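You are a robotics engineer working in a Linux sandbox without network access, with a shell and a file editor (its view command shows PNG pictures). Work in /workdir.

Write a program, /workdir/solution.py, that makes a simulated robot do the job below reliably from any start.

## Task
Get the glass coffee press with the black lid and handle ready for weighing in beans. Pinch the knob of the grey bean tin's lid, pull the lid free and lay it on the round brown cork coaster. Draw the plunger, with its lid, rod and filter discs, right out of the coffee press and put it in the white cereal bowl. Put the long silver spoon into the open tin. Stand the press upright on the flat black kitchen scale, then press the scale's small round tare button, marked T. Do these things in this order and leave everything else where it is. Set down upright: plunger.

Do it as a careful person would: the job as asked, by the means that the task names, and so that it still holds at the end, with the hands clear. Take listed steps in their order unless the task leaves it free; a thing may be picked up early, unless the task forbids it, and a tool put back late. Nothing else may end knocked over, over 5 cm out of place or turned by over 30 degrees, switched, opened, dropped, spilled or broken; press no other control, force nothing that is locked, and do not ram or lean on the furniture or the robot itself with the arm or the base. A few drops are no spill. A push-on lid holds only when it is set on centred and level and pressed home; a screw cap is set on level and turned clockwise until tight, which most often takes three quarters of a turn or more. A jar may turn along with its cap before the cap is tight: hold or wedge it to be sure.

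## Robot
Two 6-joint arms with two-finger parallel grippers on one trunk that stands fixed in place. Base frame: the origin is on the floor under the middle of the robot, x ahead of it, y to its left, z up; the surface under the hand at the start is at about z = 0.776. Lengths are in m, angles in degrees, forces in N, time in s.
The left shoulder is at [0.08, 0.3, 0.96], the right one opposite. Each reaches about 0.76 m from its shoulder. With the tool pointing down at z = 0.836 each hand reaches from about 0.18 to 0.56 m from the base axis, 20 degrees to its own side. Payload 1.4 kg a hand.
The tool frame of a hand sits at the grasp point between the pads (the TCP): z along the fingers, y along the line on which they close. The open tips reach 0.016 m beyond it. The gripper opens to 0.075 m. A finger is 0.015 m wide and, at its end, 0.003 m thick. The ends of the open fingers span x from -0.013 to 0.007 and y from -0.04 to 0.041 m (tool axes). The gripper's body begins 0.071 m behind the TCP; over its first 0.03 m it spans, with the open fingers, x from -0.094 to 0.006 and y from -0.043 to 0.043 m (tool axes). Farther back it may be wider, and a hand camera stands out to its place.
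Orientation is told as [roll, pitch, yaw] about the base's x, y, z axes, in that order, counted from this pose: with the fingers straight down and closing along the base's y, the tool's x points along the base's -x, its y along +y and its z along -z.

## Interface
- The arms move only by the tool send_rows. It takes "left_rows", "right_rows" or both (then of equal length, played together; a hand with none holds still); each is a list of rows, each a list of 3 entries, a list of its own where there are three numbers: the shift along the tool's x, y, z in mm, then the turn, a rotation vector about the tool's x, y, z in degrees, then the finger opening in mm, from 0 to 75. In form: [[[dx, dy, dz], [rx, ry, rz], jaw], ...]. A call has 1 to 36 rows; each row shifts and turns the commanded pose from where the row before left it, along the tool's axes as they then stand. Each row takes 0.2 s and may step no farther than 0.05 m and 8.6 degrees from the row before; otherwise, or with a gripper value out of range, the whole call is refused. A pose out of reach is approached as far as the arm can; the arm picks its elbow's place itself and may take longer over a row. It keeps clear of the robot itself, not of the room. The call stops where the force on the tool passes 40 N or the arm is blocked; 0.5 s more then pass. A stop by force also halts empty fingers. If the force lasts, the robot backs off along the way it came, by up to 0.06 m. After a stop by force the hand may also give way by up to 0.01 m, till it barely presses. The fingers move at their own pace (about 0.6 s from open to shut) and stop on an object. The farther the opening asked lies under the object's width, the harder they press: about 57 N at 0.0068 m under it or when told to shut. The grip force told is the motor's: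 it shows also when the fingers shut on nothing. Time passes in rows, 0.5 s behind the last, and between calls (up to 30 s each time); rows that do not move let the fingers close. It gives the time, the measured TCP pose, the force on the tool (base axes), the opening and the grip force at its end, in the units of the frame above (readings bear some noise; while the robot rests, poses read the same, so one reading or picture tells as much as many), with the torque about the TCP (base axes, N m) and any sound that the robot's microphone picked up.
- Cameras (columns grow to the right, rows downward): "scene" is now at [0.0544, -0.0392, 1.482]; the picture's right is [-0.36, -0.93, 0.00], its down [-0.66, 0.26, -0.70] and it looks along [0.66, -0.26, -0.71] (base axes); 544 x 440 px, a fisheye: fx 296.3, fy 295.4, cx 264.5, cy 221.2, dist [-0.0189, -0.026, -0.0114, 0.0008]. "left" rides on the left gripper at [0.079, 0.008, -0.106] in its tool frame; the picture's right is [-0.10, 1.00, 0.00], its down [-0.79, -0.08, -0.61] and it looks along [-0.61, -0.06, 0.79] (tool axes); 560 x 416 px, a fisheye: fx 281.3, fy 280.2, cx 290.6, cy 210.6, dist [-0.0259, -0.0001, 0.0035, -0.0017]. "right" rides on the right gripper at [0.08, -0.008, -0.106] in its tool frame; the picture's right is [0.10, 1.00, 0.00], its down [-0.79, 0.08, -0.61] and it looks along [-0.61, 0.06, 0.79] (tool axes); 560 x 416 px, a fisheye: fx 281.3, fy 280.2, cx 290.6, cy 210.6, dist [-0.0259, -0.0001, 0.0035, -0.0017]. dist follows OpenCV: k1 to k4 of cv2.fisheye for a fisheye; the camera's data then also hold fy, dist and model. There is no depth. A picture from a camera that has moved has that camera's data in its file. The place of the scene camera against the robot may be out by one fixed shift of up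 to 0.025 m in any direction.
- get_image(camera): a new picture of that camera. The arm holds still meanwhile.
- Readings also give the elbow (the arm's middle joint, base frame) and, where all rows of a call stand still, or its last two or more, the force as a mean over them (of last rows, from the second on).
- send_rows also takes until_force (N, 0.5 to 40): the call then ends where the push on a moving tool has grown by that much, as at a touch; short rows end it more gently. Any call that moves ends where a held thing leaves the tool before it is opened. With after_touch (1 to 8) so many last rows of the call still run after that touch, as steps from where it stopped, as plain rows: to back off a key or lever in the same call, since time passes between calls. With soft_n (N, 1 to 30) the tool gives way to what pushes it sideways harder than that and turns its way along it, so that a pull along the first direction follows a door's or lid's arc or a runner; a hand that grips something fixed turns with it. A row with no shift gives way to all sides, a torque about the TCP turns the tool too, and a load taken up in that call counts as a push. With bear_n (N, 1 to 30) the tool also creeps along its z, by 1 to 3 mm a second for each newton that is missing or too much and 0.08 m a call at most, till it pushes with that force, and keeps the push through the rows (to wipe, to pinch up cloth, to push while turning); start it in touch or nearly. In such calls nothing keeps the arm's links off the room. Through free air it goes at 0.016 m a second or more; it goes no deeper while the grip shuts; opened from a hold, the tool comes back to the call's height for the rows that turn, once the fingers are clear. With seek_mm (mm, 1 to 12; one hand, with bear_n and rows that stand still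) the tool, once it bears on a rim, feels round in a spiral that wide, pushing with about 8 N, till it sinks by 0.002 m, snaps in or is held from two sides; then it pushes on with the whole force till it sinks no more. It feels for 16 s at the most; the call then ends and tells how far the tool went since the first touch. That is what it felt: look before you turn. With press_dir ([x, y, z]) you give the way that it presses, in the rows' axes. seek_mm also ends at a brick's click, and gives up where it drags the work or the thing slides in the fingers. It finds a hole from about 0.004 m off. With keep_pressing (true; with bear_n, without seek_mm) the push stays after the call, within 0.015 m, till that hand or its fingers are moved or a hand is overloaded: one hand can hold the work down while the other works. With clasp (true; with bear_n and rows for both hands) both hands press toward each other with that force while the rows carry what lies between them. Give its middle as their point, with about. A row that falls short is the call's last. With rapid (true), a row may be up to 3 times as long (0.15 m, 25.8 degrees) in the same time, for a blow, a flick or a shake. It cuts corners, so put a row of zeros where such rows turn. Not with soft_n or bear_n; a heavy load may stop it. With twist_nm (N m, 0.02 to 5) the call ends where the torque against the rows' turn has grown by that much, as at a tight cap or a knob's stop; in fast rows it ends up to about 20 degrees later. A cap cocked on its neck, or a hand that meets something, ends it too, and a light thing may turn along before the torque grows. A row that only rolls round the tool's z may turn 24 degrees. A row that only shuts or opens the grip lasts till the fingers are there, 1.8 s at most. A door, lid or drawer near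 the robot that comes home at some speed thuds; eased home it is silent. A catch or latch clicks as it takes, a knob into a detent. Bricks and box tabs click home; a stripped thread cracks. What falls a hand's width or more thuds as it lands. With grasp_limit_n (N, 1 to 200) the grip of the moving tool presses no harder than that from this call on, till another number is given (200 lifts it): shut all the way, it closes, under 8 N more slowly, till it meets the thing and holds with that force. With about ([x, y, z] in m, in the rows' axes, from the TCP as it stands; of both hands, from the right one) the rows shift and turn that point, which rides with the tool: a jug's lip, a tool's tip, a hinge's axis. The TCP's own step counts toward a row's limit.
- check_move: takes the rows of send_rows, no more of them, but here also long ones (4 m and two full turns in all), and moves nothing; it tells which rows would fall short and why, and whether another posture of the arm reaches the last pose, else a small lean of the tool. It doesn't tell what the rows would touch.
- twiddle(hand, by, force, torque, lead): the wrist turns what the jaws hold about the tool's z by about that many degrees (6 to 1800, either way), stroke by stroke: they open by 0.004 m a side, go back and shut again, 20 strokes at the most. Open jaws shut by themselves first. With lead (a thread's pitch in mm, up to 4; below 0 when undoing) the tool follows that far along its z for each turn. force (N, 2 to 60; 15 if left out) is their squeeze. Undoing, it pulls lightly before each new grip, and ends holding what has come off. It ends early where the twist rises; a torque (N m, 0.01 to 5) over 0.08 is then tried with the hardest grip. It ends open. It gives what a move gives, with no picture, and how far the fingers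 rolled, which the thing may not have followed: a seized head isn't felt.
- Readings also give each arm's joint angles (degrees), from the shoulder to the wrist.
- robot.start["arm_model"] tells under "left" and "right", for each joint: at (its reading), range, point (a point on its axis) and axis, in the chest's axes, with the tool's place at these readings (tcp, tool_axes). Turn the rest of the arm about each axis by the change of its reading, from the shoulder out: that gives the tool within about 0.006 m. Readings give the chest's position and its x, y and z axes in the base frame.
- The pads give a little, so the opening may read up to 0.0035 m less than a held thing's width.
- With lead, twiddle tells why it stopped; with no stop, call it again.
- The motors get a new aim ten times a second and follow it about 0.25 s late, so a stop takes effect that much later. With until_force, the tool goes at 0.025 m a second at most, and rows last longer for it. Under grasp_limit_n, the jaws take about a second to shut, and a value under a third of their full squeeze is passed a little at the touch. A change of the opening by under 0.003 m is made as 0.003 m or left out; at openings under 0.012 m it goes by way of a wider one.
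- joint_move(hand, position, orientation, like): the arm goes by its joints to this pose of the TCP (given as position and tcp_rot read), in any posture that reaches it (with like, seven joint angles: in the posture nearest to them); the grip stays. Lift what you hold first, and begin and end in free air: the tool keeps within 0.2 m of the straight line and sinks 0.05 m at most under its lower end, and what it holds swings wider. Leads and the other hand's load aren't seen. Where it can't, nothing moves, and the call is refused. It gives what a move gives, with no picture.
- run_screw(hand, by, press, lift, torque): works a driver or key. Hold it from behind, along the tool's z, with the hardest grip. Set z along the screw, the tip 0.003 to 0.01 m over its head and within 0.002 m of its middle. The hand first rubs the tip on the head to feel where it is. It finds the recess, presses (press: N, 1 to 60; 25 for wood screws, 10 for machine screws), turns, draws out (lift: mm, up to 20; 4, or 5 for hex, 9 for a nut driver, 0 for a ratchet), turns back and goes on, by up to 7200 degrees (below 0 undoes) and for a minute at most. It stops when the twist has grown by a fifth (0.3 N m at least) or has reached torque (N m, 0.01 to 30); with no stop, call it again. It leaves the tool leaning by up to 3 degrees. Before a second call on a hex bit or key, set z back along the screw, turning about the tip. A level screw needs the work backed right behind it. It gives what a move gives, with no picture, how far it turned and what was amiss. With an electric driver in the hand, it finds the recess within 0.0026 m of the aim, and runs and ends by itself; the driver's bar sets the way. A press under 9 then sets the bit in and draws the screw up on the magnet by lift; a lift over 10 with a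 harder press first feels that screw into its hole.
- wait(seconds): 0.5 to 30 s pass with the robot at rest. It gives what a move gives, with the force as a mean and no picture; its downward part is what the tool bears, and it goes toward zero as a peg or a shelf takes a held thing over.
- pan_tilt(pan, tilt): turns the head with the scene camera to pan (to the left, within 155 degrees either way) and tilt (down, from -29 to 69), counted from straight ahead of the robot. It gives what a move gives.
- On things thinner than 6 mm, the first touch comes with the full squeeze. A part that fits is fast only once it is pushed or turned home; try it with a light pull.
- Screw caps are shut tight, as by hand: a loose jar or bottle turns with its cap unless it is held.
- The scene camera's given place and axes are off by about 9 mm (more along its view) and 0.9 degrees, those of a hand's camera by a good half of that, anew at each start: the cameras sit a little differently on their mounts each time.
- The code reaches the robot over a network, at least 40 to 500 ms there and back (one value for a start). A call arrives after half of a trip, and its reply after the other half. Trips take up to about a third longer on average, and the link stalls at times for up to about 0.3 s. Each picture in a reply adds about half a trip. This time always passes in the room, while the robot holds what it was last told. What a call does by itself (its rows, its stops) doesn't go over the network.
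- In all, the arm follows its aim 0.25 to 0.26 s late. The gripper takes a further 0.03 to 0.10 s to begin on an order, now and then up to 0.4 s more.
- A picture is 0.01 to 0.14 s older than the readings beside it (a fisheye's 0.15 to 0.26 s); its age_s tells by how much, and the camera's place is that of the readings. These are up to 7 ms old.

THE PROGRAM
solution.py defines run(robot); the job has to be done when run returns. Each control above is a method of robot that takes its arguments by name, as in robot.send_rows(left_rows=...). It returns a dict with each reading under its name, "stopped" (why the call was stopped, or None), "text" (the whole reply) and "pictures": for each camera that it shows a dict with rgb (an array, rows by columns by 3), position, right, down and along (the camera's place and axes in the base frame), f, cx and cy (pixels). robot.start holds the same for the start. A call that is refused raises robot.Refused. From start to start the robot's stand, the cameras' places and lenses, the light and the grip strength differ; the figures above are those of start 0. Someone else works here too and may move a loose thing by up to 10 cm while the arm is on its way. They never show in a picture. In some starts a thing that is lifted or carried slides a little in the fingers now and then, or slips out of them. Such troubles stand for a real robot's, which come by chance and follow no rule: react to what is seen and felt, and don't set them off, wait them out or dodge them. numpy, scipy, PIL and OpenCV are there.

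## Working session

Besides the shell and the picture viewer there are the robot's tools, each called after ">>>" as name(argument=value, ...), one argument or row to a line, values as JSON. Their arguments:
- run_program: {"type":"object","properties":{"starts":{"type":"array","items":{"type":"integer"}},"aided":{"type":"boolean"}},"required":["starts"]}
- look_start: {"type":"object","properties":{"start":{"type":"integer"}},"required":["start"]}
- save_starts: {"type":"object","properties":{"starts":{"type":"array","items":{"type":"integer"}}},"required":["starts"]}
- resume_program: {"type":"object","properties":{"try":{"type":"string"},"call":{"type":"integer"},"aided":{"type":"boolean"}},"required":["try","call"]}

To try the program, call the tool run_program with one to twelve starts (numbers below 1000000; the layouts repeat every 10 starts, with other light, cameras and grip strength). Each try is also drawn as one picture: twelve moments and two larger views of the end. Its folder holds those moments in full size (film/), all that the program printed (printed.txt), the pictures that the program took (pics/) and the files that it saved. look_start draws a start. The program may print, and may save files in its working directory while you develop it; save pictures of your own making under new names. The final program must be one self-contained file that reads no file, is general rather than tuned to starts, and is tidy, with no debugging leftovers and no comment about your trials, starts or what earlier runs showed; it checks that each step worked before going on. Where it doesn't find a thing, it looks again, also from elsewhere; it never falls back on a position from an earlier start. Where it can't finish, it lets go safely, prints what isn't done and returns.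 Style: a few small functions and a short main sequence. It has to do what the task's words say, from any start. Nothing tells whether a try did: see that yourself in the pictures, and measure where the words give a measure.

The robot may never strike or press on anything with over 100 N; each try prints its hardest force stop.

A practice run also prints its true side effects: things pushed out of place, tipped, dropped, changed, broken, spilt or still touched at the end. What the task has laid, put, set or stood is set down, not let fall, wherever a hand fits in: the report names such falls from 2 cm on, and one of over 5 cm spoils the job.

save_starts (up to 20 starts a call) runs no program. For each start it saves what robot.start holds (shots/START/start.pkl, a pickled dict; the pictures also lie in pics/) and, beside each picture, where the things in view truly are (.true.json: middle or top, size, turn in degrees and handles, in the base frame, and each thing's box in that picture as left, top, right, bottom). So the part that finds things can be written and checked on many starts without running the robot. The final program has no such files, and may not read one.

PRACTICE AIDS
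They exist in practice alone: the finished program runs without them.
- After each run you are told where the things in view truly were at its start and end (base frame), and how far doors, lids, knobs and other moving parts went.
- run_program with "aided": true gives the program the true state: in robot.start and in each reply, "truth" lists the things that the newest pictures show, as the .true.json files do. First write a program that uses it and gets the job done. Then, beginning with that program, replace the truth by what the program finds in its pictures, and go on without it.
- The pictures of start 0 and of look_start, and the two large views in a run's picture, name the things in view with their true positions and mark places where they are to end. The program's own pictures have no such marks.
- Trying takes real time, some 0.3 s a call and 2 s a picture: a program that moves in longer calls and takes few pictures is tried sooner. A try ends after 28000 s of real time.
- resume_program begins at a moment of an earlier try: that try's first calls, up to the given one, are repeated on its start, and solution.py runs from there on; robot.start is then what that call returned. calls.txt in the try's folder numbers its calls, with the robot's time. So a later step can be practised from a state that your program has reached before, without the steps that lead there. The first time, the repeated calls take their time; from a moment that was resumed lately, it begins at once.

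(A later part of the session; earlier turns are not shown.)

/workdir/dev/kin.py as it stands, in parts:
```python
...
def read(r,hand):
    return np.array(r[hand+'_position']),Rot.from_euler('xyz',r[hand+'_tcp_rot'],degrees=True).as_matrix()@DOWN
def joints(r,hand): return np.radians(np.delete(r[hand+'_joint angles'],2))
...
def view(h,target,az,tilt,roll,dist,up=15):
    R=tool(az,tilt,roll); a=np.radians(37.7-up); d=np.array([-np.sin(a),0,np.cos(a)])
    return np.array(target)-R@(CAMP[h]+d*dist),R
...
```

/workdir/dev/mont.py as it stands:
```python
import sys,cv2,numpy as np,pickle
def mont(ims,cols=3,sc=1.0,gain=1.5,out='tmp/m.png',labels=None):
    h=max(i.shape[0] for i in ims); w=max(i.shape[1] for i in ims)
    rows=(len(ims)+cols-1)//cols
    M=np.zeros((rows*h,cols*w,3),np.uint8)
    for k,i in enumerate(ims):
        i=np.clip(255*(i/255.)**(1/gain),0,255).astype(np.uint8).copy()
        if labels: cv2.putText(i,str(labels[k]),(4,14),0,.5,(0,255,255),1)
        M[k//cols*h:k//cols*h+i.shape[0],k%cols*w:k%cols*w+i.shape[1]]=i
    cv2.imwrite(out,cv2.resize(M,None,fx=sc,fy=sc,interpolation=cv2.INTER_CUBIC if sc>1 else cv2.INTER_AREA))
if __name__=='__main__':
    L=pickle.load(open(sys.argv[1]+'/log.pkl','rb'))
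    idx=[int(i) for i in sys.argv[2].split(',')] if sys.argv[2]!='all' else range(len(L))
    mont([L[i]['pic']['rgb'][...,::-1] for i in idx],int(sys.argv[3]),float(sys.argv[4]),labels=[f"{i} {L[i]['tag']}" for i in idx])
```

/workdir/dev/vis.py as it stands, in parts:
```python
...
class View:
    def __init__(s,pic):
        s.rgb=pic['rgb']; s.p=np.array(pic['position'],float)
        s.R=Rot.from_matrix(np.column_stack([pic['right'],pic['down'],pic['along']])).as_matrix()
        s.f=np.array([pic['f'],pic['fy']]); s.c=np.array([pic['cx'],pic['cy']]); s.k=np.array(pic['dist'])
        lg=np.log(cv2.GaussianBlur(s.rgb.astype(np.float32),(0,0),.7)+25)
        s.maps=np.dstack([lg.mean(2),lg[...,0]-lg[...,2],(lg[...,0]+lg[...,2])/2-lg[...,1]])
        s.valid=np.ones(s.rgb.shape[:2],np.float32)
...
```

View /workdir/tmp/m.png

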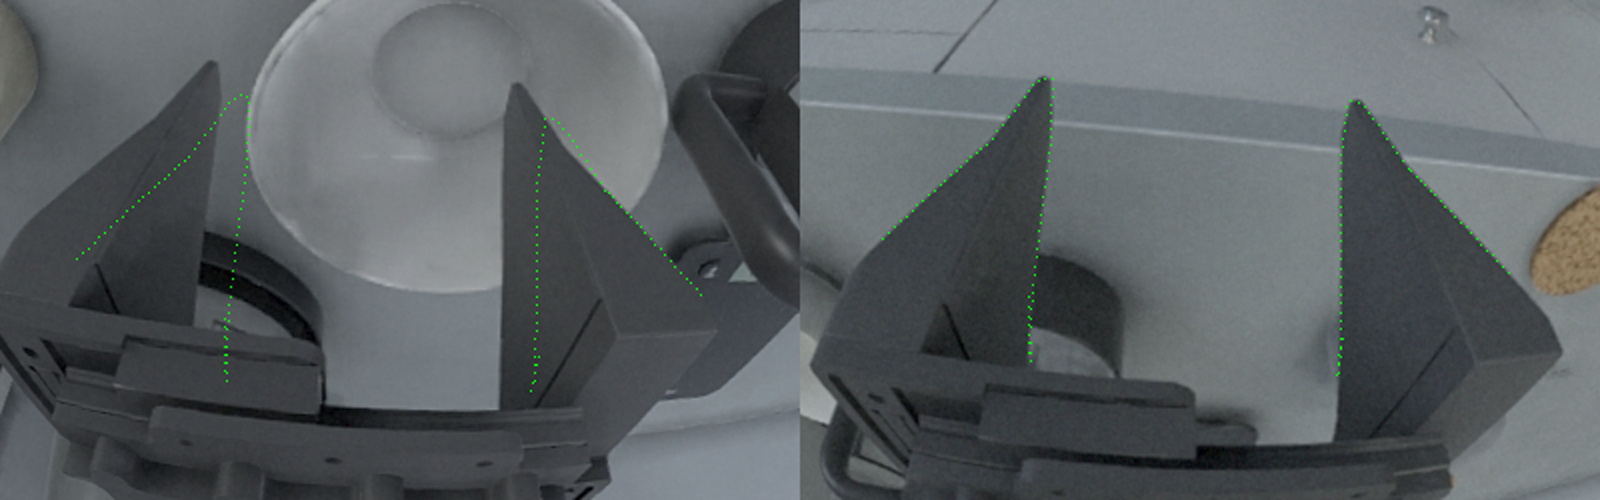

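```bash
cd /workdir; mkdir -p src; cat > src/p1_geometry.py <<'E'
"""Gets a coffee press ready for weighing in beans.

Things are found by fitting their outlines to the pictures. The same fits calibrate the arms and the
cameras, so all poses below are true poses (4 x 4, base frame, metres) unless called readings.
"""
import itertools

import cv2
import numpy as np
from scipy.spatial.transform import Rotation

SIDE = {"left": 1, "right": -1}
UP = np.array([0.0, 0.0, 1.0])


class Trouble(Exception):
    """A step did not go as planned."""


# ---------------------------------------------------------------- poses and arm geometry

UPPER_ARM, FOREARM, WRIST, ELBOW_CRANK = 0.264, 0.2522, 0.074, np.radians(13.76)
HAND = np.array([0.044, 0.0, 0.1664])
JOINT_MIN = np.radians([-148, -88, 2, -88, 2, -118])
JOINT_MAX = np.radians([173, 118, 175, 88, 178, 118])


def shift(x=0.0, y=0.0, z=0.0):
    pose = np.eye(4)
    pose[:3, 3] = x, y, z
    return pose


def spin(axis, angle):
    """Turn about the x (0), y (1) or z (2) axis, in radians."""
    pose, i, j = np.eye(4), (axis + 1) % 3, (axis + 2) % 3
    pose[i, i] = pose[j, j] = np.cos(angle)
    pose[j, i] = np.sin(angle)
    pose[i, j] = -pose[j, i]
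    return pose


def from_twist(twist):
    pose = shift(*twist[:3])
    pose[:3, :3] = cv2.Rodrigues(np.array(twist[3:], float))[0]
    return pose


def to_twist(pose):
    return np.r_[pose[:3, 3], Rotation.from_matrix(pose[:3, :3]).as_rotvec()]


def inverse(pose):
    return np.linalg.inv(pose)


def apply(pose, points):
    return np.asarray(points) @ pose[:3, :3].T + pose[:3, 3]


def unit(vectors):
    return vectors / (np.linalg.norm(vectors, axis=-1, keepdims=True) + 1e-12)


def gap(a, b):
    """Distance (m) and angle (degrees) between two poses."""
    cosine = (np.sum(a[:3, :3] * b[:3, :3]) - 1) / 2
    return np.linalg.norm(a[:3, 3] - b[:3, 3]), np.degrees(np.arccos(np.clip(cosine, -1, 1)))


def tilt_of(pose):
    return np.degrees(np.arccos(np.clip(pose[2, 2], -1, 1)))


def pointing(heading, tilt, roll=0.0):
    """Tool orientation: fingers raised by tilt from straight down toward heading, then rolled (degrees)."""
    return spin(2, np.radians(heading)) @ spin(1, np.radians(180 - tilt)) @ spin(2, np.radians(roll))


def line(a, b, step=0.02, turn=6.0):
    """Poses along the straight way from a (left out) to b."""
    distance, angle = gap(a, b)
    count, twist = int(max(distance / step, angle / turn)) + 1, to_twist(inverse(a) @ b)
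    return [a @ from_twist(twist * (i + 1) / count) for i in range(count)]


def shoulder(hand):
    return np.array([0.06, 0.3 * SIDE[hand], 0.96])


def bearing(hand, point):
    x, y = point[:2] - shoulder(hand)[:2]
    return np.degrees(np.arctan2(y, x))


def links(hand, q):
    """Frames of the shoulder, the elbow, the two wrist joints and the tool."""
    side = SIDE[hand]
    upper = shift(*shoulder(hand)) @ spin(2, -side * q[0]) @ shift(0.02) @ spin(1, q[1])
    fore = upper @ shift(z=UPPER_ARM) @ spin(1, q[2] - ELBOW_CRANK)
    pitch = fore @ shift(z=FOREARM) @ spin(1, q[3] + ELBOW_CRANK)
    yaw = pitch @ shift(z=WRIST) @ spin(0, -side * (q[4] - np.pi / 2))
    return upper, fore, pitch, yaw, yaw @ spin(2, -side * q[5]) @ shift(*HAND)


def solve_joints(hand, pose):
    """Joint angles for a tool pose, and how much farther (m) the arm could stretch."""
    side = SIDE[hand]
    wrist = apply(pose, -HAND) - shoulder(hand)
    heading = np.arctan2(wrist[1], wrist[0])
    axes = spin(2, -heading) @ pose
    yaw, pitch = np.arcsin(np.clip(axes[1, 2], -1, 1)), np.arctan2(axes[0, 2], axes[2, 2]) % (2 * np.pi)
    rest = spin(0, yaw) @ spin(1, -pitch) @ axes
    out, up = np.hypot(*wrist[:2]) - 0.02 - WRIST * np.sin(pitch), wrist[2] - WRIST * np.cos(pitch)
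    span = np.hypot(out, up)
    bend = np.arccos(np.clip((span ** 2 - UPPER_ARM ** 2 - FOREARM ** 2) / (2 * UPPER_ARM * FOREARM), -1, 1))
    lean = np.arctan2(out, up) - np.arctan2(FOREARM * np.sin(bend), UPPER_ARM + FOREARM * np.cos(bend))
    q = [-side * heading, lean, bend + ELBOW_CRANK, pitch - lean - bend - ELBOW_CRANK,
         np.pi / 2 + side * yaw, -side * np.arctan2(rest[1, 0], rest[0, 0])]
    return np.array(q), UPPER_ARM + FOREARM - span


# ---------------------------------------------------------------- shapes: lists of (convex points, tone)

DARK, LIGHT, BROWN, GREY = range(4)


def lathe(profile, x=0.0, y=0.0, widen=1.0):
    """Points of a round solid from (radius, height) pairs, all given in mm."""
    angle = np.linspace(0, 2 * np.pi, 48, endpoint=False)
    rings = [np.c_[x + r * np.cos(angle), y + widen * r * np.sin(angle), np.full(48, z)] for r, z in profile]
    return np.vstack(rings) / 1000


def slab(width, depth, corner, heights, x=0.0, y=0.0):
    ring = [(corner, z) for z in heights]
    return np.vstack([lathe(ring, x + i * (width / 2 - corner), y + j * (depth / 2 - corner))
                      for i in (-1, 1) for j in (-1, 1)])


def tube(path, radius, width):
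    angle = np.linspace(-1.4, 1.4, 7)
    balls = [lathe(zip(radius * np.cos(angle), z + radius * np.sin(angle)), x, 0, width / radius)[::3] for x, z in path]
    return [np.vstack(pair) for pair in zip(balls, balls[1:])]


def gripper(opening):
    tip = [(5.5, 0, 17.7), (5.5, 3.5, 17.7), (-10.3, 0, 10), (6, 0, -10.2), (6, 8.1, -10.2), (-48.7, 2.8, -30), (0, 0, -30)]
    root = [(6, 8.1, -10.2), (0, 0, -10.2), (6, 24, -48), (6, 24, -78), (6, 0, -78), (-48.7, 2.8, -30),
            (-94, 2.8, -52), (-94, 0, -78), (-94, 20, -78)]
    fingers = [(np.array(part) / 1000 + [0, opening / 2, 0]) * [1, side, 1] for side in (-1, 1) for part in (tip, root)]
    return [(part, DARK) for part in fingers + [slab(100, 96, 1, [-60, -150], x=-44)]]


COASTER = [(lathe([(50, 0), (50, 6)]), BROWN)]
TIN = [(lathe([(45.5, 0), (45.5, 90)]), GREY)]
LID = [(lathe([(6, 110), (10.6, 113), (10.6, 117.6), (8, 119.5)]), BROWN), (lathe([(5, 102), (5, 110)]), BROWN),
       (lathe([(48, 77), (48, 91.5), (42, 97.5), (5, 102)]), GREY)]
PLUNGER = [(lathe([(5, 204), (14.3, 209.3), (15.3, 221), (10, 224.5)]), DARK),
           (lathe([(48.6, 172.7), (48.6, 184), (42, 188), (3, 190)]), DARK)]
PRESS = [(lathe([(46, 0), (49, 4), (49, 48.2)]), DARK), (lathe([(48.8, 127.2), (48.8, 148.7)]), DARK)] + [
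    (part, DARK) for part in tube([(50, 141.4), (81, 141.4), (92, 136.4), (97, 125.4),
                                   (97, 58.7), (92, 47.7), (81, 42.7), (50, 42.7)], 6.8, 10.1)]
BOWL = [(lathe([(28.5, 0), (46.2, 12), (61.3, 28), (71.2, 48), (74.9, 66), (73.9, 68)]), LIGHT)]
SCALE = [(slab(62.6, 25.7, 0.1, [18], y=-85), LIGHT), (slab(170, 220, 20.5, [2.4, 18]), DARK)]
SPOON = [(lathe([(12, 0), (30, 10)], x=64, widen=0.65), GREY), (slab(132, 12, 5, [6, 14], x=-28), GREY)]

E
cat > src/p2_vision.py <<'E'

# ---------------------------------------------------------------- pictures and outlines

def sample(image, pixels):
    return cv2.remap(image, pixels.astype(np.float32), None, cv2.INTER_LINEAR)


def read_pose(readings, hand):
    pose = shift(*readings[hand + "_position"])
    pose[:3, :3] = Rotation.from_euler("xyz", readings[hand + "_tcp_rot"], degrees=True).as_matrix()
    return pose @ pointing(0, 0)


class View:
    """A fisheye picture with the readings that go with it."""

    def __init__(self, camera, picture, readings):
        self.camera = camera
        self.focal, self.centre = np.array([picture["f"], picture["fy"]]), np.array([picture["cx"], picture["cy"]])
        self.bend = np.r_[np.array(picture["dist"])[::-1], 1.0]
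        self.joints = {hand: solve_joints(hand, read_pose(readings, hand))[0] for hand in SIDE}
        self.opening = {hand: readings[hand + "_width"] for hand in SIDE}
        self.mount = shift(*picture["position"])
        self.mount[:3, :3] = Rotation.from_matrix(np.c_[picture["right"], picture["down"], picture["along"]]).as_matrix()
        if camera in SIDE:
            self.mount = inverse(read_pose(readings, camera)) @ self.mount
        rgb = np.asarray(picture["rgb"], np.float32)
        red, green, blue = np.moveaxis(np.log(cv2.GaussianBlur(rgb, (0, 0), 0.7) + 25), 2, 0)
        self.maps = np.dstack([(red + green + blue) / 3, red - blue, (red + blue) / 2 - green])
        offset = (np.dstack(np.indices(red.shape)[::-1]) - self.centre) / self.focal
        self.lit = cv2.erode((np.linalg.norm(offset, axis=2) < 1.02).astype(np.float32), np.ones((5, 5)), borderValue=0)

    def project(self, points):
        """Pixels of points given in the camera's axes."""
        radius = np.hypot(points[..., 0], points[..., 1]) + 1e-12
        angle = np.arctan2(radius, points[..., 2])
        bent = angle * np.polyval(self.bend, np.minimum(angle, 1.2) ** 2)
        return points[..., :2] * (bent / radius)[..., None] * self.focal + self.centre

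    def paint(self, mask, points):
        """Clears the mask where a convex solid (camera's axes) covers the picture."""
        points = points[points[:, 2] > 0.005]
        if len(points) > 2:
            hull = points[cv2.convexHull((points[:, :2] / points[:, 2:]).astype(np.float32), returnPoints=False)[:, 0]]
            rim = np.linspace(hull, np.roll(hull, -1, 0), 6, endpoint=False, axis=1).reshape(-1, 3)
            cv2.fillPoly(mask, [np.round(self.project(rim)).astype(np.int32)], 0)


def outline(shape, eye, count):
    """Points on a shape's outline as seen from eye, with their outward directions and tones."""
    ahead = unit(np.mean([points.mean(0) for points, _ in shape], 0) - eye)
    across = unit(np.cross(ahead, np.eye(3)[np.argmin(abs(ahead))]))
    axes = np.c_[across, np.cross(ahead, across)]

    def flat(points):
        return (points - eye) @ axes / np.maximum((points - eye) @ ahead, 1e-3)[:, None]

    def outside(spots, hull):
        corners = flat(hull)
        sides, offsets = np.roll(corners, -1, 0) - corners, spots[:, None] - corners
        return (sides[:, 0] * offsets[..., 1] - sides[:, 1] * offsets[..., 0]).min(1) < 0

    hulls = [p[cv2.convexHull((flat(p) * 1000).astype(np.float32), returnPoints=False)[:, 0]] for p, _ in shape]
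    marks = [np.r_[0, np.cumsum(np.linalg.norm(unit(np.roll(h, -1, 0) - eye) - unit(h - eye), axis=1))] for h in hulls]
    step, found = sum(mark[-1] for mark in marks) / count, []
    for i, (hull, mark) in enumerate(zip(hulls, marks)):
        along = np.arange(step / 2, mark[-1], step)
        k = np.searchsorted(mark, along) - 1
        side = (np.roll(hull, -1, 0) - hull)[k]
        points = hull[k] + side * ((along - mark[k]) / (mark[k + 1] - mark[k]))[:, None]
        outward = unit(np.cross(side, points - eye))
        keep, spots = np.ones(len(points), bool), flat(points + outward * 0.001)
        for j, other in enumerate(hulls):
            if j < i or (j > i and shape[j][1] == shape[i][1]):
                keep &= outside(spots, other)
        found.append((points[keep], outward[keep], np.full(keep.sum(), shape[i][1])))
    return [np.concatenate(column) for column in zip(*found)]


def contrast(step, tone):
    """How clearly a step (inside less outside) looks like the edge of that tone; 1 is plain to see."""
    if tone == GREY:
        return np.hypot(step[..., 0] / 0.05, step[..., 2] / 0.02)
    return step[..., 1] / 0.06 if tone == BROWN else step[..., 0] / (0.06 if tone == LIGHT else -0.08)


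def find_edges(view, clear, points, outward, tones, reach):
    """The likeliest edge within reach (px) across each outline point: pixel, normal, weight and whether in view."""
    pixels = view.project(points)
    normals = unit(view.project(points + outward * 1e-4) - pixels)
    offsets = np.arange(-reach - 1.5, reach + 1.6, 0.5)
    spots = pixels[:, None] + normals[:, None] * offsets[:, None]
    values, usable = sample(view.maps, spots), sample(clear, spots) > 0.99
    steps, strength = values[:, :-4] - values[:, 4:], np.zeros((len(points), len(offsets) - 4))
    for tone in set(tones):
        strength[tones == tone] = np.maximum(contrast(steps[tones == tone], tone), 0)
    before, here, after = strength[:, :-2], strength[:, 1:-1], strength[:, 2:]
    peaks = here * (here >= before) * (here > after) * usable[:, :-6] * usable[:, 6:]
    best = np.arange(len(points)), np.argmax(np.tanh(peaks / 1.5) * np.exp(-(offsets[3:-3] / reach) ** 2), 1)
    nudge = (after[best] - before[best]) / np.maximum(2 * here[best] - before[best] - after[best], 1e-6)
    offset = offsets[3:-3][best[1]] + 0.25 * np.clip(nudge, -1, 1)
    seen = usable[:, len(offsets) // 2 - 3] & usable[:, len(offsets) // 2 + 3]
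    return pixels + normals * offset[:, None], normals, np.tanh(peaks[best]) ** 2 * seen, seen


# ---------------------------------------------------------------- what is known of the robot and the counter

def spread(shifts, turns):
    """Standard deviations of a twist, from mm and degrees."""
    return np.r_[np.broadcast_to(shifts, 3) / 1000, np.radians(np.broadcast_to(turns, 3))]


def arm_balls(hand, q):
    """Balls (x, y, z, radius) that cover an arm from the shoulder to the wrist."""
    upper, fore, pitch, yaw, _ = links(hand, q)
    parts = [(upper, [(0, 0, z) for z in (0, 0.07, 0.14, 0.2, 0.264)], 0.052),
             (fore, [(-0.05, 0, 0.03), (-0.04, 0, 0.09), (-0.025, 0, 0.15), (-0.012, 0, 0.2)], 0.045),
             (pitch, [(0, 0, 0), (-0.065, 0, WRIST), (0, 0, WRIST)], 0.042), (yaw, [(0, 0, 0.04)], 0.036)]
    return np.vstack([np.c_[apply(frame, points), np.full(len(points), radius)] for frame, points, radius in parts])


class World:
    """One Gaussian estimate of the counter's height, the robot's errors and the things' poses."""

    SLACK = spread(2.0, 0.4)

    def __init__(self, readings):
        self.slots, self.mean, self.cov = {}, np.zeros(0), np.zeros((0, 0))
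        self.shape, self.holder, self.base = {}, {}, {}
        self.first = {hand: solve_joints(hand, read_pose(readings, hand))[0] for hand in SIDE}
        self.joints, self.last_seen = dict(self.first), dict(self.first)
        self.reset("counter", [0.012])
        self.mean[self.slots["counter"]] = 0.775
        self.reset("scene mount", spread([6, 6, 12], 0.7))
        self.reset("scene base", [0.01] * 3)
        for hand in SIDE:
            self.reset(hand + " mount", spread([2.5, 2.5, 6], 0.35))
            self.reset(hand + " base", [0.004] * 3)
            self.reset(hand + " joints", np.radians([0.5, 0.8, 1.5, 3, 2.5, 3.5]))
            self.reset(hand + " slack", self.SLACK)

    def reset(self, name, deviations):
        if name not in self.slots:
            self.slots[name] = np.arange(len(deviations)) + len(self.mean)
            self.mean, self.cov = np.pad(self.mean, (0, len(deviations))), np.pad(self.cov, (0, len(deviations)))
        self.fade(name, 0.0, np.asarray(deviations))

    def fade(self, name, kept, deviations):
        slot = self.slots[name]
        self.mean[slot] *= kept
        self.cov[slot] *= kept
        self.cov[:, slot] *= kept
        self.loosen(name, deviations * np.sqrt(1 - kept ** 2))

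    def loosen(self, name, deviations):
        self.cov[self.slots[name], self.slots[name]] += deviations ** 2

    def put(self, name, pose, deviations, holder=None, shape=None):
        """Notes a thing's pose; it then rides on that hand, or without one on the counter."""
        self.shape[name] = shape or self.shape[name]
        self.holder[name] = holder
        self.base[name] = inverse(self.carrier(holder, self.joints, self.mean)) @ pose
        self.reset(name, deviations)

    def forget(self, name):
        self.base.pop(name, None)

    @property
    def counter(self):
        return self.mean[self.slots["counter"][0]]

    def drift(self, hand, state):
        """Shift of the whole arm; the joints' errors leave the fingertips in place in the first posture."""
        q = self.first[hand]
        moved = links(hand, q + state[self.slots[hand + " joints"]])[-1] - links(hand, q)[-1]
        return state[self.slots[hand + " base"]] - moved[:3, 3]

    def carrier(self, hand, joints, state):
        if hand is None:
            return shift(z=state[self.slots["counter"][0]])
        tool = links(hand, joints[hand] + state[self.slots[hand + " joints"]])[-1]
        return shift(*self.drift(hand, state)) @ tool @ from_twist(state[self.slots[hand + " slack"]])

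    def pose(self, name):
        """Pose of a hand's tool or of a thing."""
        if name in SIDE:
            return self.carrier(name, self.joints, self.mean)
        return self.carrier(self.holder[name], self.joints, self.mean) @ self.grip(name)

    def grip(self, name):
        """Pose of a thing on what carries it."""
        return self.base[name] @ from_twist(self.mean[self.slots[name]])

    def in_camera(self, view, names, state):
        """Poses in the camera's axes: of things, of a hand's tool, or (None) of the base."""
        hands = {view.camera, *names, *(self.holder.get(name) for name in names)} & set(SIDE)
        carriers = {hand: self.carrier(hand, view.joints, state) for hand in (None, *hands)}
        stand = carriers[view.camera] if view.camera in SIDE else shift(*state[self.slots["scene base"]])
        camera = inverse(stand @ view.mount @ from_twist(state[self.slots[view.camera + " mount"]]))
        return [camera if name is None else camera @ carriers[name] if name in SIDE else
                camera @ carriers[self.holder[name]] @ self.base[name] @ from_twist(state[self.slots[name]]) for name in names]

    def clear_mask(self, view, name=None):
        """Where in the picture neither the robot nor another thing hides this thing (without one: the counter)."""
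        mask = view.lit.copy()
        if name in SIDE:
            return mask
        names = [None, *SIDE, *self.base]
        poses = dict(zip(names, self.in_camera(view, names, self.mean)))
        ball = lathe([(700, -700), (1000, 0), (700, 700)])[::4]
        for hand in SIDE:
            for points, _ in gripper(view.opening[hand]):
                view.paint(mask, apply(poses[hand], points))
            if hand != view.camera:
                for *centre, radius in arm_balls(hand, view.joints[hand]):
                    view.paint(mask, apply(poses[None], centre) + ball * radius)
        depth = {other: np.linalg.norm(apply(poses[other], self.shape[other][0][0].mean(0))) for other in self.base}
        for other in self.base:
            if name is None or depth[other] < depth[name]:
                for points, _ in self.shape[other]:
                    view.paint(mask, apply(poses[other], points))
        return cv2.erode(mask, np.ones((5, 5)))

    def contour(self, view, name, pose):
        eye = inverse(pose)[:3, 3]
        if name not in SIDE:
            return outline(self.shape[name], eye, 70 + 25 * len(self.shape[name]))
        points, outward, tones = outline(gripper(view.opening[name])[:4], eye, 300)
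        near_tip = (points[:, 2] > -0.042) & (points[:, 0] > -0.048)
        return points[near_tip], outward[near_tip], tones[near_tip]

    def slopes(self, view, names):
        """How each thing's pose in the camera changes with the state."""
        slopes = np.zeros((len(names), 6, len(self.mean)))
        back = [inverse(pose) for pose in self.in_camera(view, names, self.mean)]
        owners = {view.camera, "counter", *names, *(self.holder.get(name) for name in names)}
        for i in np.concatenate([slot for name, slot in self.slots.items() if name.split()[0] in owners]):
            state = self.mean.copy()
            state[i] += 1e-5
            for k, pose in enumerate(self.in_camera(view, names, state)):
                slopes[k, :, i] = (pose @ back[k])[[0, 1, 2, 2, 0, 1], [3, 3, 3, 1, 2, 0]] / 1e-5
        return slopes

    def align(self, view, masks, slopes, state, reaches):
        """Pulls the outlines onto the edges. Gives the state, its covariance and (matched, seen) points by thing."""
        names = list(masks)
        contours = [self.contour(view, name, pose) for name, pose in zip(names, self.in_camera(view, names, state))]
        for reach in reaches:
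            info, pull, scores = np.zeros_like(self.cov), np.zeros(len(state)), {}
            for name, pose, (points, outward, tones) in zip(names, self.in_camera(view, names, state), contours):
                points = apply(pose, points)
                edges, normals, weights, seen = find_edges(view, masks[name], points, outward @ pose[:3, :3].T, tones, reach)
                misses = ((view.project(points[:, None] + 1e-5 * np.eye(4, 3)) - edges[:, None]) * normals[:, None]).sum(2)
                miss, gradient = misses[:, 3], (misses[:, :3] - misses[:, 3:]) / 1e-5
                rows = np.c_[gradient, np.cross(points, gradient)] @ slopes[name]
                scores[name] = (weights * np.exp(-(miss / 1.5) ** 2)).sum(), seen.sum()
                weights = weights / (1 + (miss / (0.6 * reach)) ** 2) ** 2 / (0.6 * reach) ** 2
                info += rows.T @ (rows * weights[:, None])
                pull += rows.T @ (weights * (rows @ (state - self.mean) - miss))
            cov = np.linalg.solve(np.eye(len(state)) + self.cov @ info, self.cov)
            state = self.mean + cov @ pull
        return state, (cov + cov.T) / 2, scores

    def fit(self, view, names):
        """The best alignment of these things from several guesses, as many as the doubt about them calls for."""
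        masks = {name: self.clear_mask(view, name) for name in names}
        slopes = dict(zip(names, self.slopes(view, names)))
        doubt = 0.0
        for name, pose in zip(names, self.in_camera(view, names, self.mean)):
            sway = slopes[name][:3] + np.cross(slopes[name][3:].T, pose[:3, 3]).T
            doubt = max(doubt, np.sqrt(np.trace(sway @ self.cov @ sway.T)) / np.linalg.norm(pose[:3, 3]) * view.focal[0])
        guesses = np.random.default_rng(0).multivariate_normal(self.mean, self.cov, int(min(doubt, 20)), check_valid="ignore")
        reaches = [reach for reach in (20, 14, 14, 10, 10, 7, 7, 5, 4, 3) if reach <= max(1.5 * doubt, 7)]
        tries = [self.align(view, masks, slopes, guess, reaches) for guess in (self.mean, *guesses)]
        firmness = np.linalg.pinv(self.cov, rcond=1e-12, hermitian=True)

        def merit(result):
            change = result[0] - self.mean
            return sum(matched for matched, _ in result[2].values()) - 0.5 * change @ firmness @ change

        return self.align(view, masks, slopes, max(tries, key=merit)[0], (4, 3, 3))

    def observe(self, view, names):
        """Takes in those of the named things that match the picture, and tells which these are."""
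        while names:
            state, cov, scores = self.fit(view, names)
            DEBUG(view, scores)
            good = [name for name in names if scores[name][0] > max(12, 0.45 * scores[name][1])]
            if good == names:
                self.mean, self.cov = state, cov
                break
            names = good
        return names

    def in_view(self, view):
        """Things of which enough of the outline should show in the picture."""
        names = [name for name in self.base if name != "spoon"]
        shown = []
        for name, pose in zip(names, self.in_camera(view, names, self.mean)):
            if pose[2, 3] > 0:
                pixels = view.project(apply(pose, self.contour(view, name, pose)[0]))
                if sample(self.clear_mask(view, name), pixels[None]).mean() > 0.25:
                    shown.append(name)
        return shown

    def age(self, view):
        """The arm's small errors change with its posture."""
        hand = view.camera
        self.fade(hand + " slack", np.exp(-np.linalg.norm(view.joints[hand] - self.last_seen[hand]) - 0.03), self.SLACK)
        self.last_seen[hand] = view.joints[hand]

E
cat > dev/lib.py <<'E'
import sys,pickle,glob,time,json
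sys.path.insert(0,'/workdir/dev')
from mont import mont
LAST={}
def DEBUG(view,scores): LAST.update(scores)
for f in sorted(glob.glob('/workdir/src/p*.py')): exec(compile(open(f).read(),f,'exec'))
np.set_printoptions(suppress=True,linewidth=200)
TRUE=dict(press='plunger',tin='bean tin',coaster='coaster',bowl='cereal bowl',scale='kitchen scale',spoon='spoon')
def truepose(T,m):
    t=T[TRUE[m]]; return shift(*t['centre'][:2],T['bean tin']['foot_top_z'][0])@spin(2,np.radians(t['yaw']))
def overlay(w,v,rgb):
    im=rgb[...,::-1].copy(); names=list(w.base)+([v.camera] if v.camera in SIDE else [])
    for n,P in zip(names,w.in_camera(v,names,w.mean)):
        for u,vv in v.project(apply(P,w.contour(v,n,P)[0])):
            if 0<=u<im.shape[1]-1 and 0<=vv<im.shape[0]-1: im[int(round(vv)),int(round(u))]=(0,255,0)
    return im
def fmt(sc): return ' '.join(f'{k}:{a/max(b,1):.2f}/{b}' for k,(a,b) in sc.items())
E
cat > dev/t7.py <<'E'
from lib import *
for run in sys.argv[1:]:
    L=pickle.load(open(run+'/log.pkl','rb')); st=pickle.load(open('shots/%s/start.pkl'%run.split('start')[1],'rb'))
    w=World(st); T=L[0]['truth']; rng=np.random.default_rng(0)
    for m,sh in dict(press=PLUNGER+PRESS,tin=LID+TIN,coaster=COASTER,bowl=BOWL,scale=SCALE).items():
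        P=truepose(T,m); P[2,3]=w.counter; w.put(m,P,spread([20,20,.1],[.01,.01,5 if m in('press','scale') else .01]),shape=sh)
    for i,l in enumerate(L):
        t=time.time(); v=View(l['cam'],l['pic'],l['r']); w.joints=v.joints; LAST.clear()
        if v.camera in SIDE: w.age(v); w.observe(v,[v.camera])
        w.observe(v,w.in_view(v))
        print(i,l['tag'],'%.1fs'%(time.time()-t),fmt(LAST),'|',*[np.round((w.pose(m)-truepose(l['truth'],m))[:3,3]*1000).astype(int) for m in ('press','tin','scale')])
    for h in SIDE: print(np.round(np.degrees(w.mean[w.slots[h+' joints']]),1),np.round(w.mean[w.slots[h+' base']]*1000,1),np.round(w.mean[w.slots[h+' mount']]*1000,1))
E
cd /workdir; OMP_NUM_THREADS=1 python3 dev/t7.py runs/005_start0 runs/005_start3
```

```text
0  0.6s press:0.80/168 tin:0.79/101 coaster:0.96/95 bowl:0.91/81 scale:0.84/89 | [0 1 3] [2 2 3] [2 1 3]
1 bowl 1.8s right:0.55/103 press:0.80/186 tin:0.71/97 coaster:0.92/18 bowl:0.94/91 scale:0.42/30 | [1 1 0] [3 2 0] [2 2 0]
2 bowl 0.3s right:0.76/103 press:0.83/124 bowl:0.02/85 scale:0.84/36 | [1 0 1] [3 2 1] [1 1 1]
3 bowl 0.2s right:0.84/103 bowl:0.07/85 scale:0.74/38 | [2 1 1] [4 2 1] [2 1 1]
4 bowl 0.2s right:0.68/103 press:0.81/84 bowl:0.06/95 scale:0.53/79 | [1 1 1] [3 2 1] [2 1 1]
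5 bowl 0.3s right:0.70/103 press:0.79/170 tin:0.78/108 coaster:0.97/46 bowl:0.04/95 scale:0.47/60 | [1 1 1] [3 3 1] [2 1 1]
6 press 0.4s right:0.90/103 press:0.76/249 tin:0.84/110 coaster:0.93/95 bowl:0.06/34 scale:0.65/82 | [1 1 1] [2 4 1] [2 3 1]
7 press 0.2s right:0.91/103 press:0.78/168 tin:0.78/87 coaster:0.94/73 scale:0.69/33 | [1 1 1] [2 4 1] [2 2 1]
8 press 0.1s right:0.89/103 press:0.80/104 tin:0.66/102 coaster:0.97/95 | [1 1 1] [2 4 1] [2 2 1]
9 press 0.3s right:0.82/103 press:0.71/114 tin:0.70/105 coaster:0.98/95 bowl:0.03/28 scale:0.78/47 | [1 1 0] [3 4 0] [2 3 0]
10 press 0.2s right:0.79/103 press:0.72/138 bowl:0.04/35 scale:0.91/78 | [1 1 0] [3 4 0] [2 2 0]
11 press 0.3s right:0.78/103 press:0.78/127 tin:0.67/85 coaster:0.95/77 bowl:0.02/35 scale:0.73/73 | [1 1 0] [3 4 0] [2 2 0]
12 scale 0.1s right:0.91/103 scale:0.78/71 | [1 1 0] [3 4 0] [2 3 0]
13 scale 0.1s right:0.91/103 scale:0.73/105 | [1 1 0] [2 5 0] [1 3 0]
14 tin 1.6s left:0.75/104 press:0.69/137 tin:0.63/101 coaster:0.92/47 bowl:0.01/48 scale:0.66/101 | [ 2 -1 -2] [ 2  1 -2] [ 2  0 -2]
15 tin 0.1s left:0.59/104 tin:0.70/95 coaster:0.95/78 scale:0.73/116 | [ 1 -1 -2] [ 1  2 -2] [ 1  1 -2]
16 tin 0.1s left:0.81/104 tin:0.78/95 coaster:0.89/70 scale:0.85/86 | [ 0  0 -2] [ 1  2 -2] [ 1  2 -2]
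17 tin 0.3s left:0.79/104 press:0.57/222 tin:0.63/104 bowl:0.05/50 scale:0.75/88 | [ 0  0 -2] [ 0  2 -2] [ 0  2 -2]
18 tin 0.3s left:0.79/104 press:0.59/227 tin:0.55/92 bowl:0.12/66 scale:0.77/48 | [ 1  0 -2] [ 1  2 -2] [ 1  2 -2]
19 tin 0.3s left:0.72/104 press:0.70/137 tin:0.61/101 coaster:0.94/46 bowl:0.01/44 scale:0.68/99 | [ 1  0 -2] [ 1  2 -2] [ 1  1 -2]
20 spoon 0.1s left:0.79/104 tin:0.59/105 coaster:0.98/31 scale:0.82/67 | [ 1  0 -2] [ 1  2 -2] [ 1  1 -2]
21 spoon 0.1s left:0.75/104 tin:0.63/31 coaster:0.90/95 | [ 1 -1 -2] [ 0  2 -2] [ 0  1 -2]
22 spoon 0.1s left:0.90/104 tin:0.73/29 coaster:0.90/95 | [ 1  0 -2] [ 0  2 -2] [ 0  2 -2]
[ 0.2 -0.6  0.3  0.2  0.3  0.5] [0.4 2.5 2.2] [1.9 4.  1.7 3.8 6.2 1. ]
[ 0.1 -0.3 -0.4 -1.6  0.2  0.4] [-0.2 -1.9 -1.6] [ -1.7   3.9 -10.8  -1.1   1.8   7. ]
0  0.6s press:0.75/177 tin:0.73/102 coaster:0.95/95 bowl:0.88/75 scale:0.80/91 | [3 0 1] [6 1 1] [5 0 1]
1 bowl 1.6s right:0.56/105 press:0.80/176 tin:0.78/63 bowl:0.94/87 scale:0.44/20 | [2 1 0] [5 3 0] [5 2 0]
2 bowl 0.2s right:0.69/105 press:0.80/113 bowl:0.95/83 scale:0.80/40 | [1 1 0] [5 3 0] [4 2 0]
3 bowl 0.1s right:0.76/105 bowl:0.92/86 scale:0.73/31 | [2 1 0] [5 3 0] [4 2 0]
4 bowl 0.1s right:0.75/104 press:0.80/83 bowl:0.95/89 scale:0.59/61 | [1 1 0] [5 3 1] [3 1 0]
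5 bowl 0.2s right:0.59/105 press:0.78/153 tin:0.78/108 coaster:0.93/38 bowl:0.95/88 scale:0.54/57 | [2 1 0] [5 4 0] [3 1 0]
6 press 0.2s right:0.90/104 press:0.77/273 tin:0.77/110 coaster:0.92/95 bowl:0.79/45 scale:0.63/81 | [1 1 0] [4 4 0] [3 2 0]
7 press 0.2s right:0.92/104 press:0.75/197 tin:0.74/109 coaster:0.93/87 scale:0.65/81 | [1 1 0] [4 5 0] [3 2 0]
8 press 0.1s right:0.90/104 press:0.73/122 tin:0.73/101 coaster:0.96/95 | [1 1 0] [4 5 0] [3 2 0]
9 press 0.2s right:0.89/104 press:0.66/137 tin:0.69/105 coaster:0.96/95 bowl:0.95/32 scale:0.75/44 | [ 1  1 -1] [ 4  5 -1] [ 3  2 -1]
10 press 0.1s right:0.80/104 press:0.71/135 bowl:0.91/54 scale:0.91/80 | [ 1  1 -1] [ 4  5 -1] [ 3  2 -1]
11 press 0.2s right:0.90/104 press:0.69/128 tin:0.61/64 coaster:0.93/74 bowl:0.96/42 scale:0.76/83 | [ 1  1 -1] [ 4  5 -1] [ 3  2 -1]
12 scale 0.1s right:0.90/104 scale:0.34/108 | [ 1  1 -1] [ 4  5 -1] [ 3  2 -1]
13 scale 0.1s right:0.83/104 scale:0.19/108 | [ 1  1 -1] [ 4  5 -1] [ 3  2 -1]
14 tin 1.0s left:0.85/106 press:0.70/176 tin:0.71/100 coaster:0.91/54 bowl:0.65/64 scale:0.68/100 | [ 2 -1 -2] [ 4  2 -2] [ 3 -1 -2]
15 tin 0.2s left:0.70/106 press:0.58/57 tin:0.78/97 coaster:0.95/72 scale:0.82/107 | [ 1 -1 -2] [ 4  2 -2] [ 3 -1 -2]
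16 tin 0.2s left:0.86/106 press:0.59/245 tin:0.70/101 bowl:0.47/53 scale:0.76/88 | [ 1  0 -2] [ 3  2 -2] [ 2  0 -2]
17 tin 0.2s left:0.92/106 press:0.63/255 tin:0.66/95 bowl:0.45/66 scale:0.73/60 | [ 1  0 -2] [ 3  2 -2] [ 3  0 -2]
18 tin 0.2s left:0.79/106 press:0.76/183 tin:0.74/101 coaster:0.96/53 bowl:0.78/47 scale:0.66/96 | [ 2  0 -2] [ 3  2 -2] [ 3  0 -2]
19 spoon 0.1s left:0.90/106 tin:0.65/102 coaster:0.99/33 scale:0.86/76 | [ 1  0 -2] [ 3  2 -2] [ 2  0 -2]
[ 0.1 -0.7  0.4  0.2  0.7  5.5] [0.2 2.  1.1] [-2.  -1.   4.2 -1.4  0.1  5.7]
[ 0.4 -0.5 -0.4  3.9  1.1 -1.2] [ 0.4 -1.9 -0.6] [-0.6  0.8 -1.3 -7.   4.3 -4.1]
```

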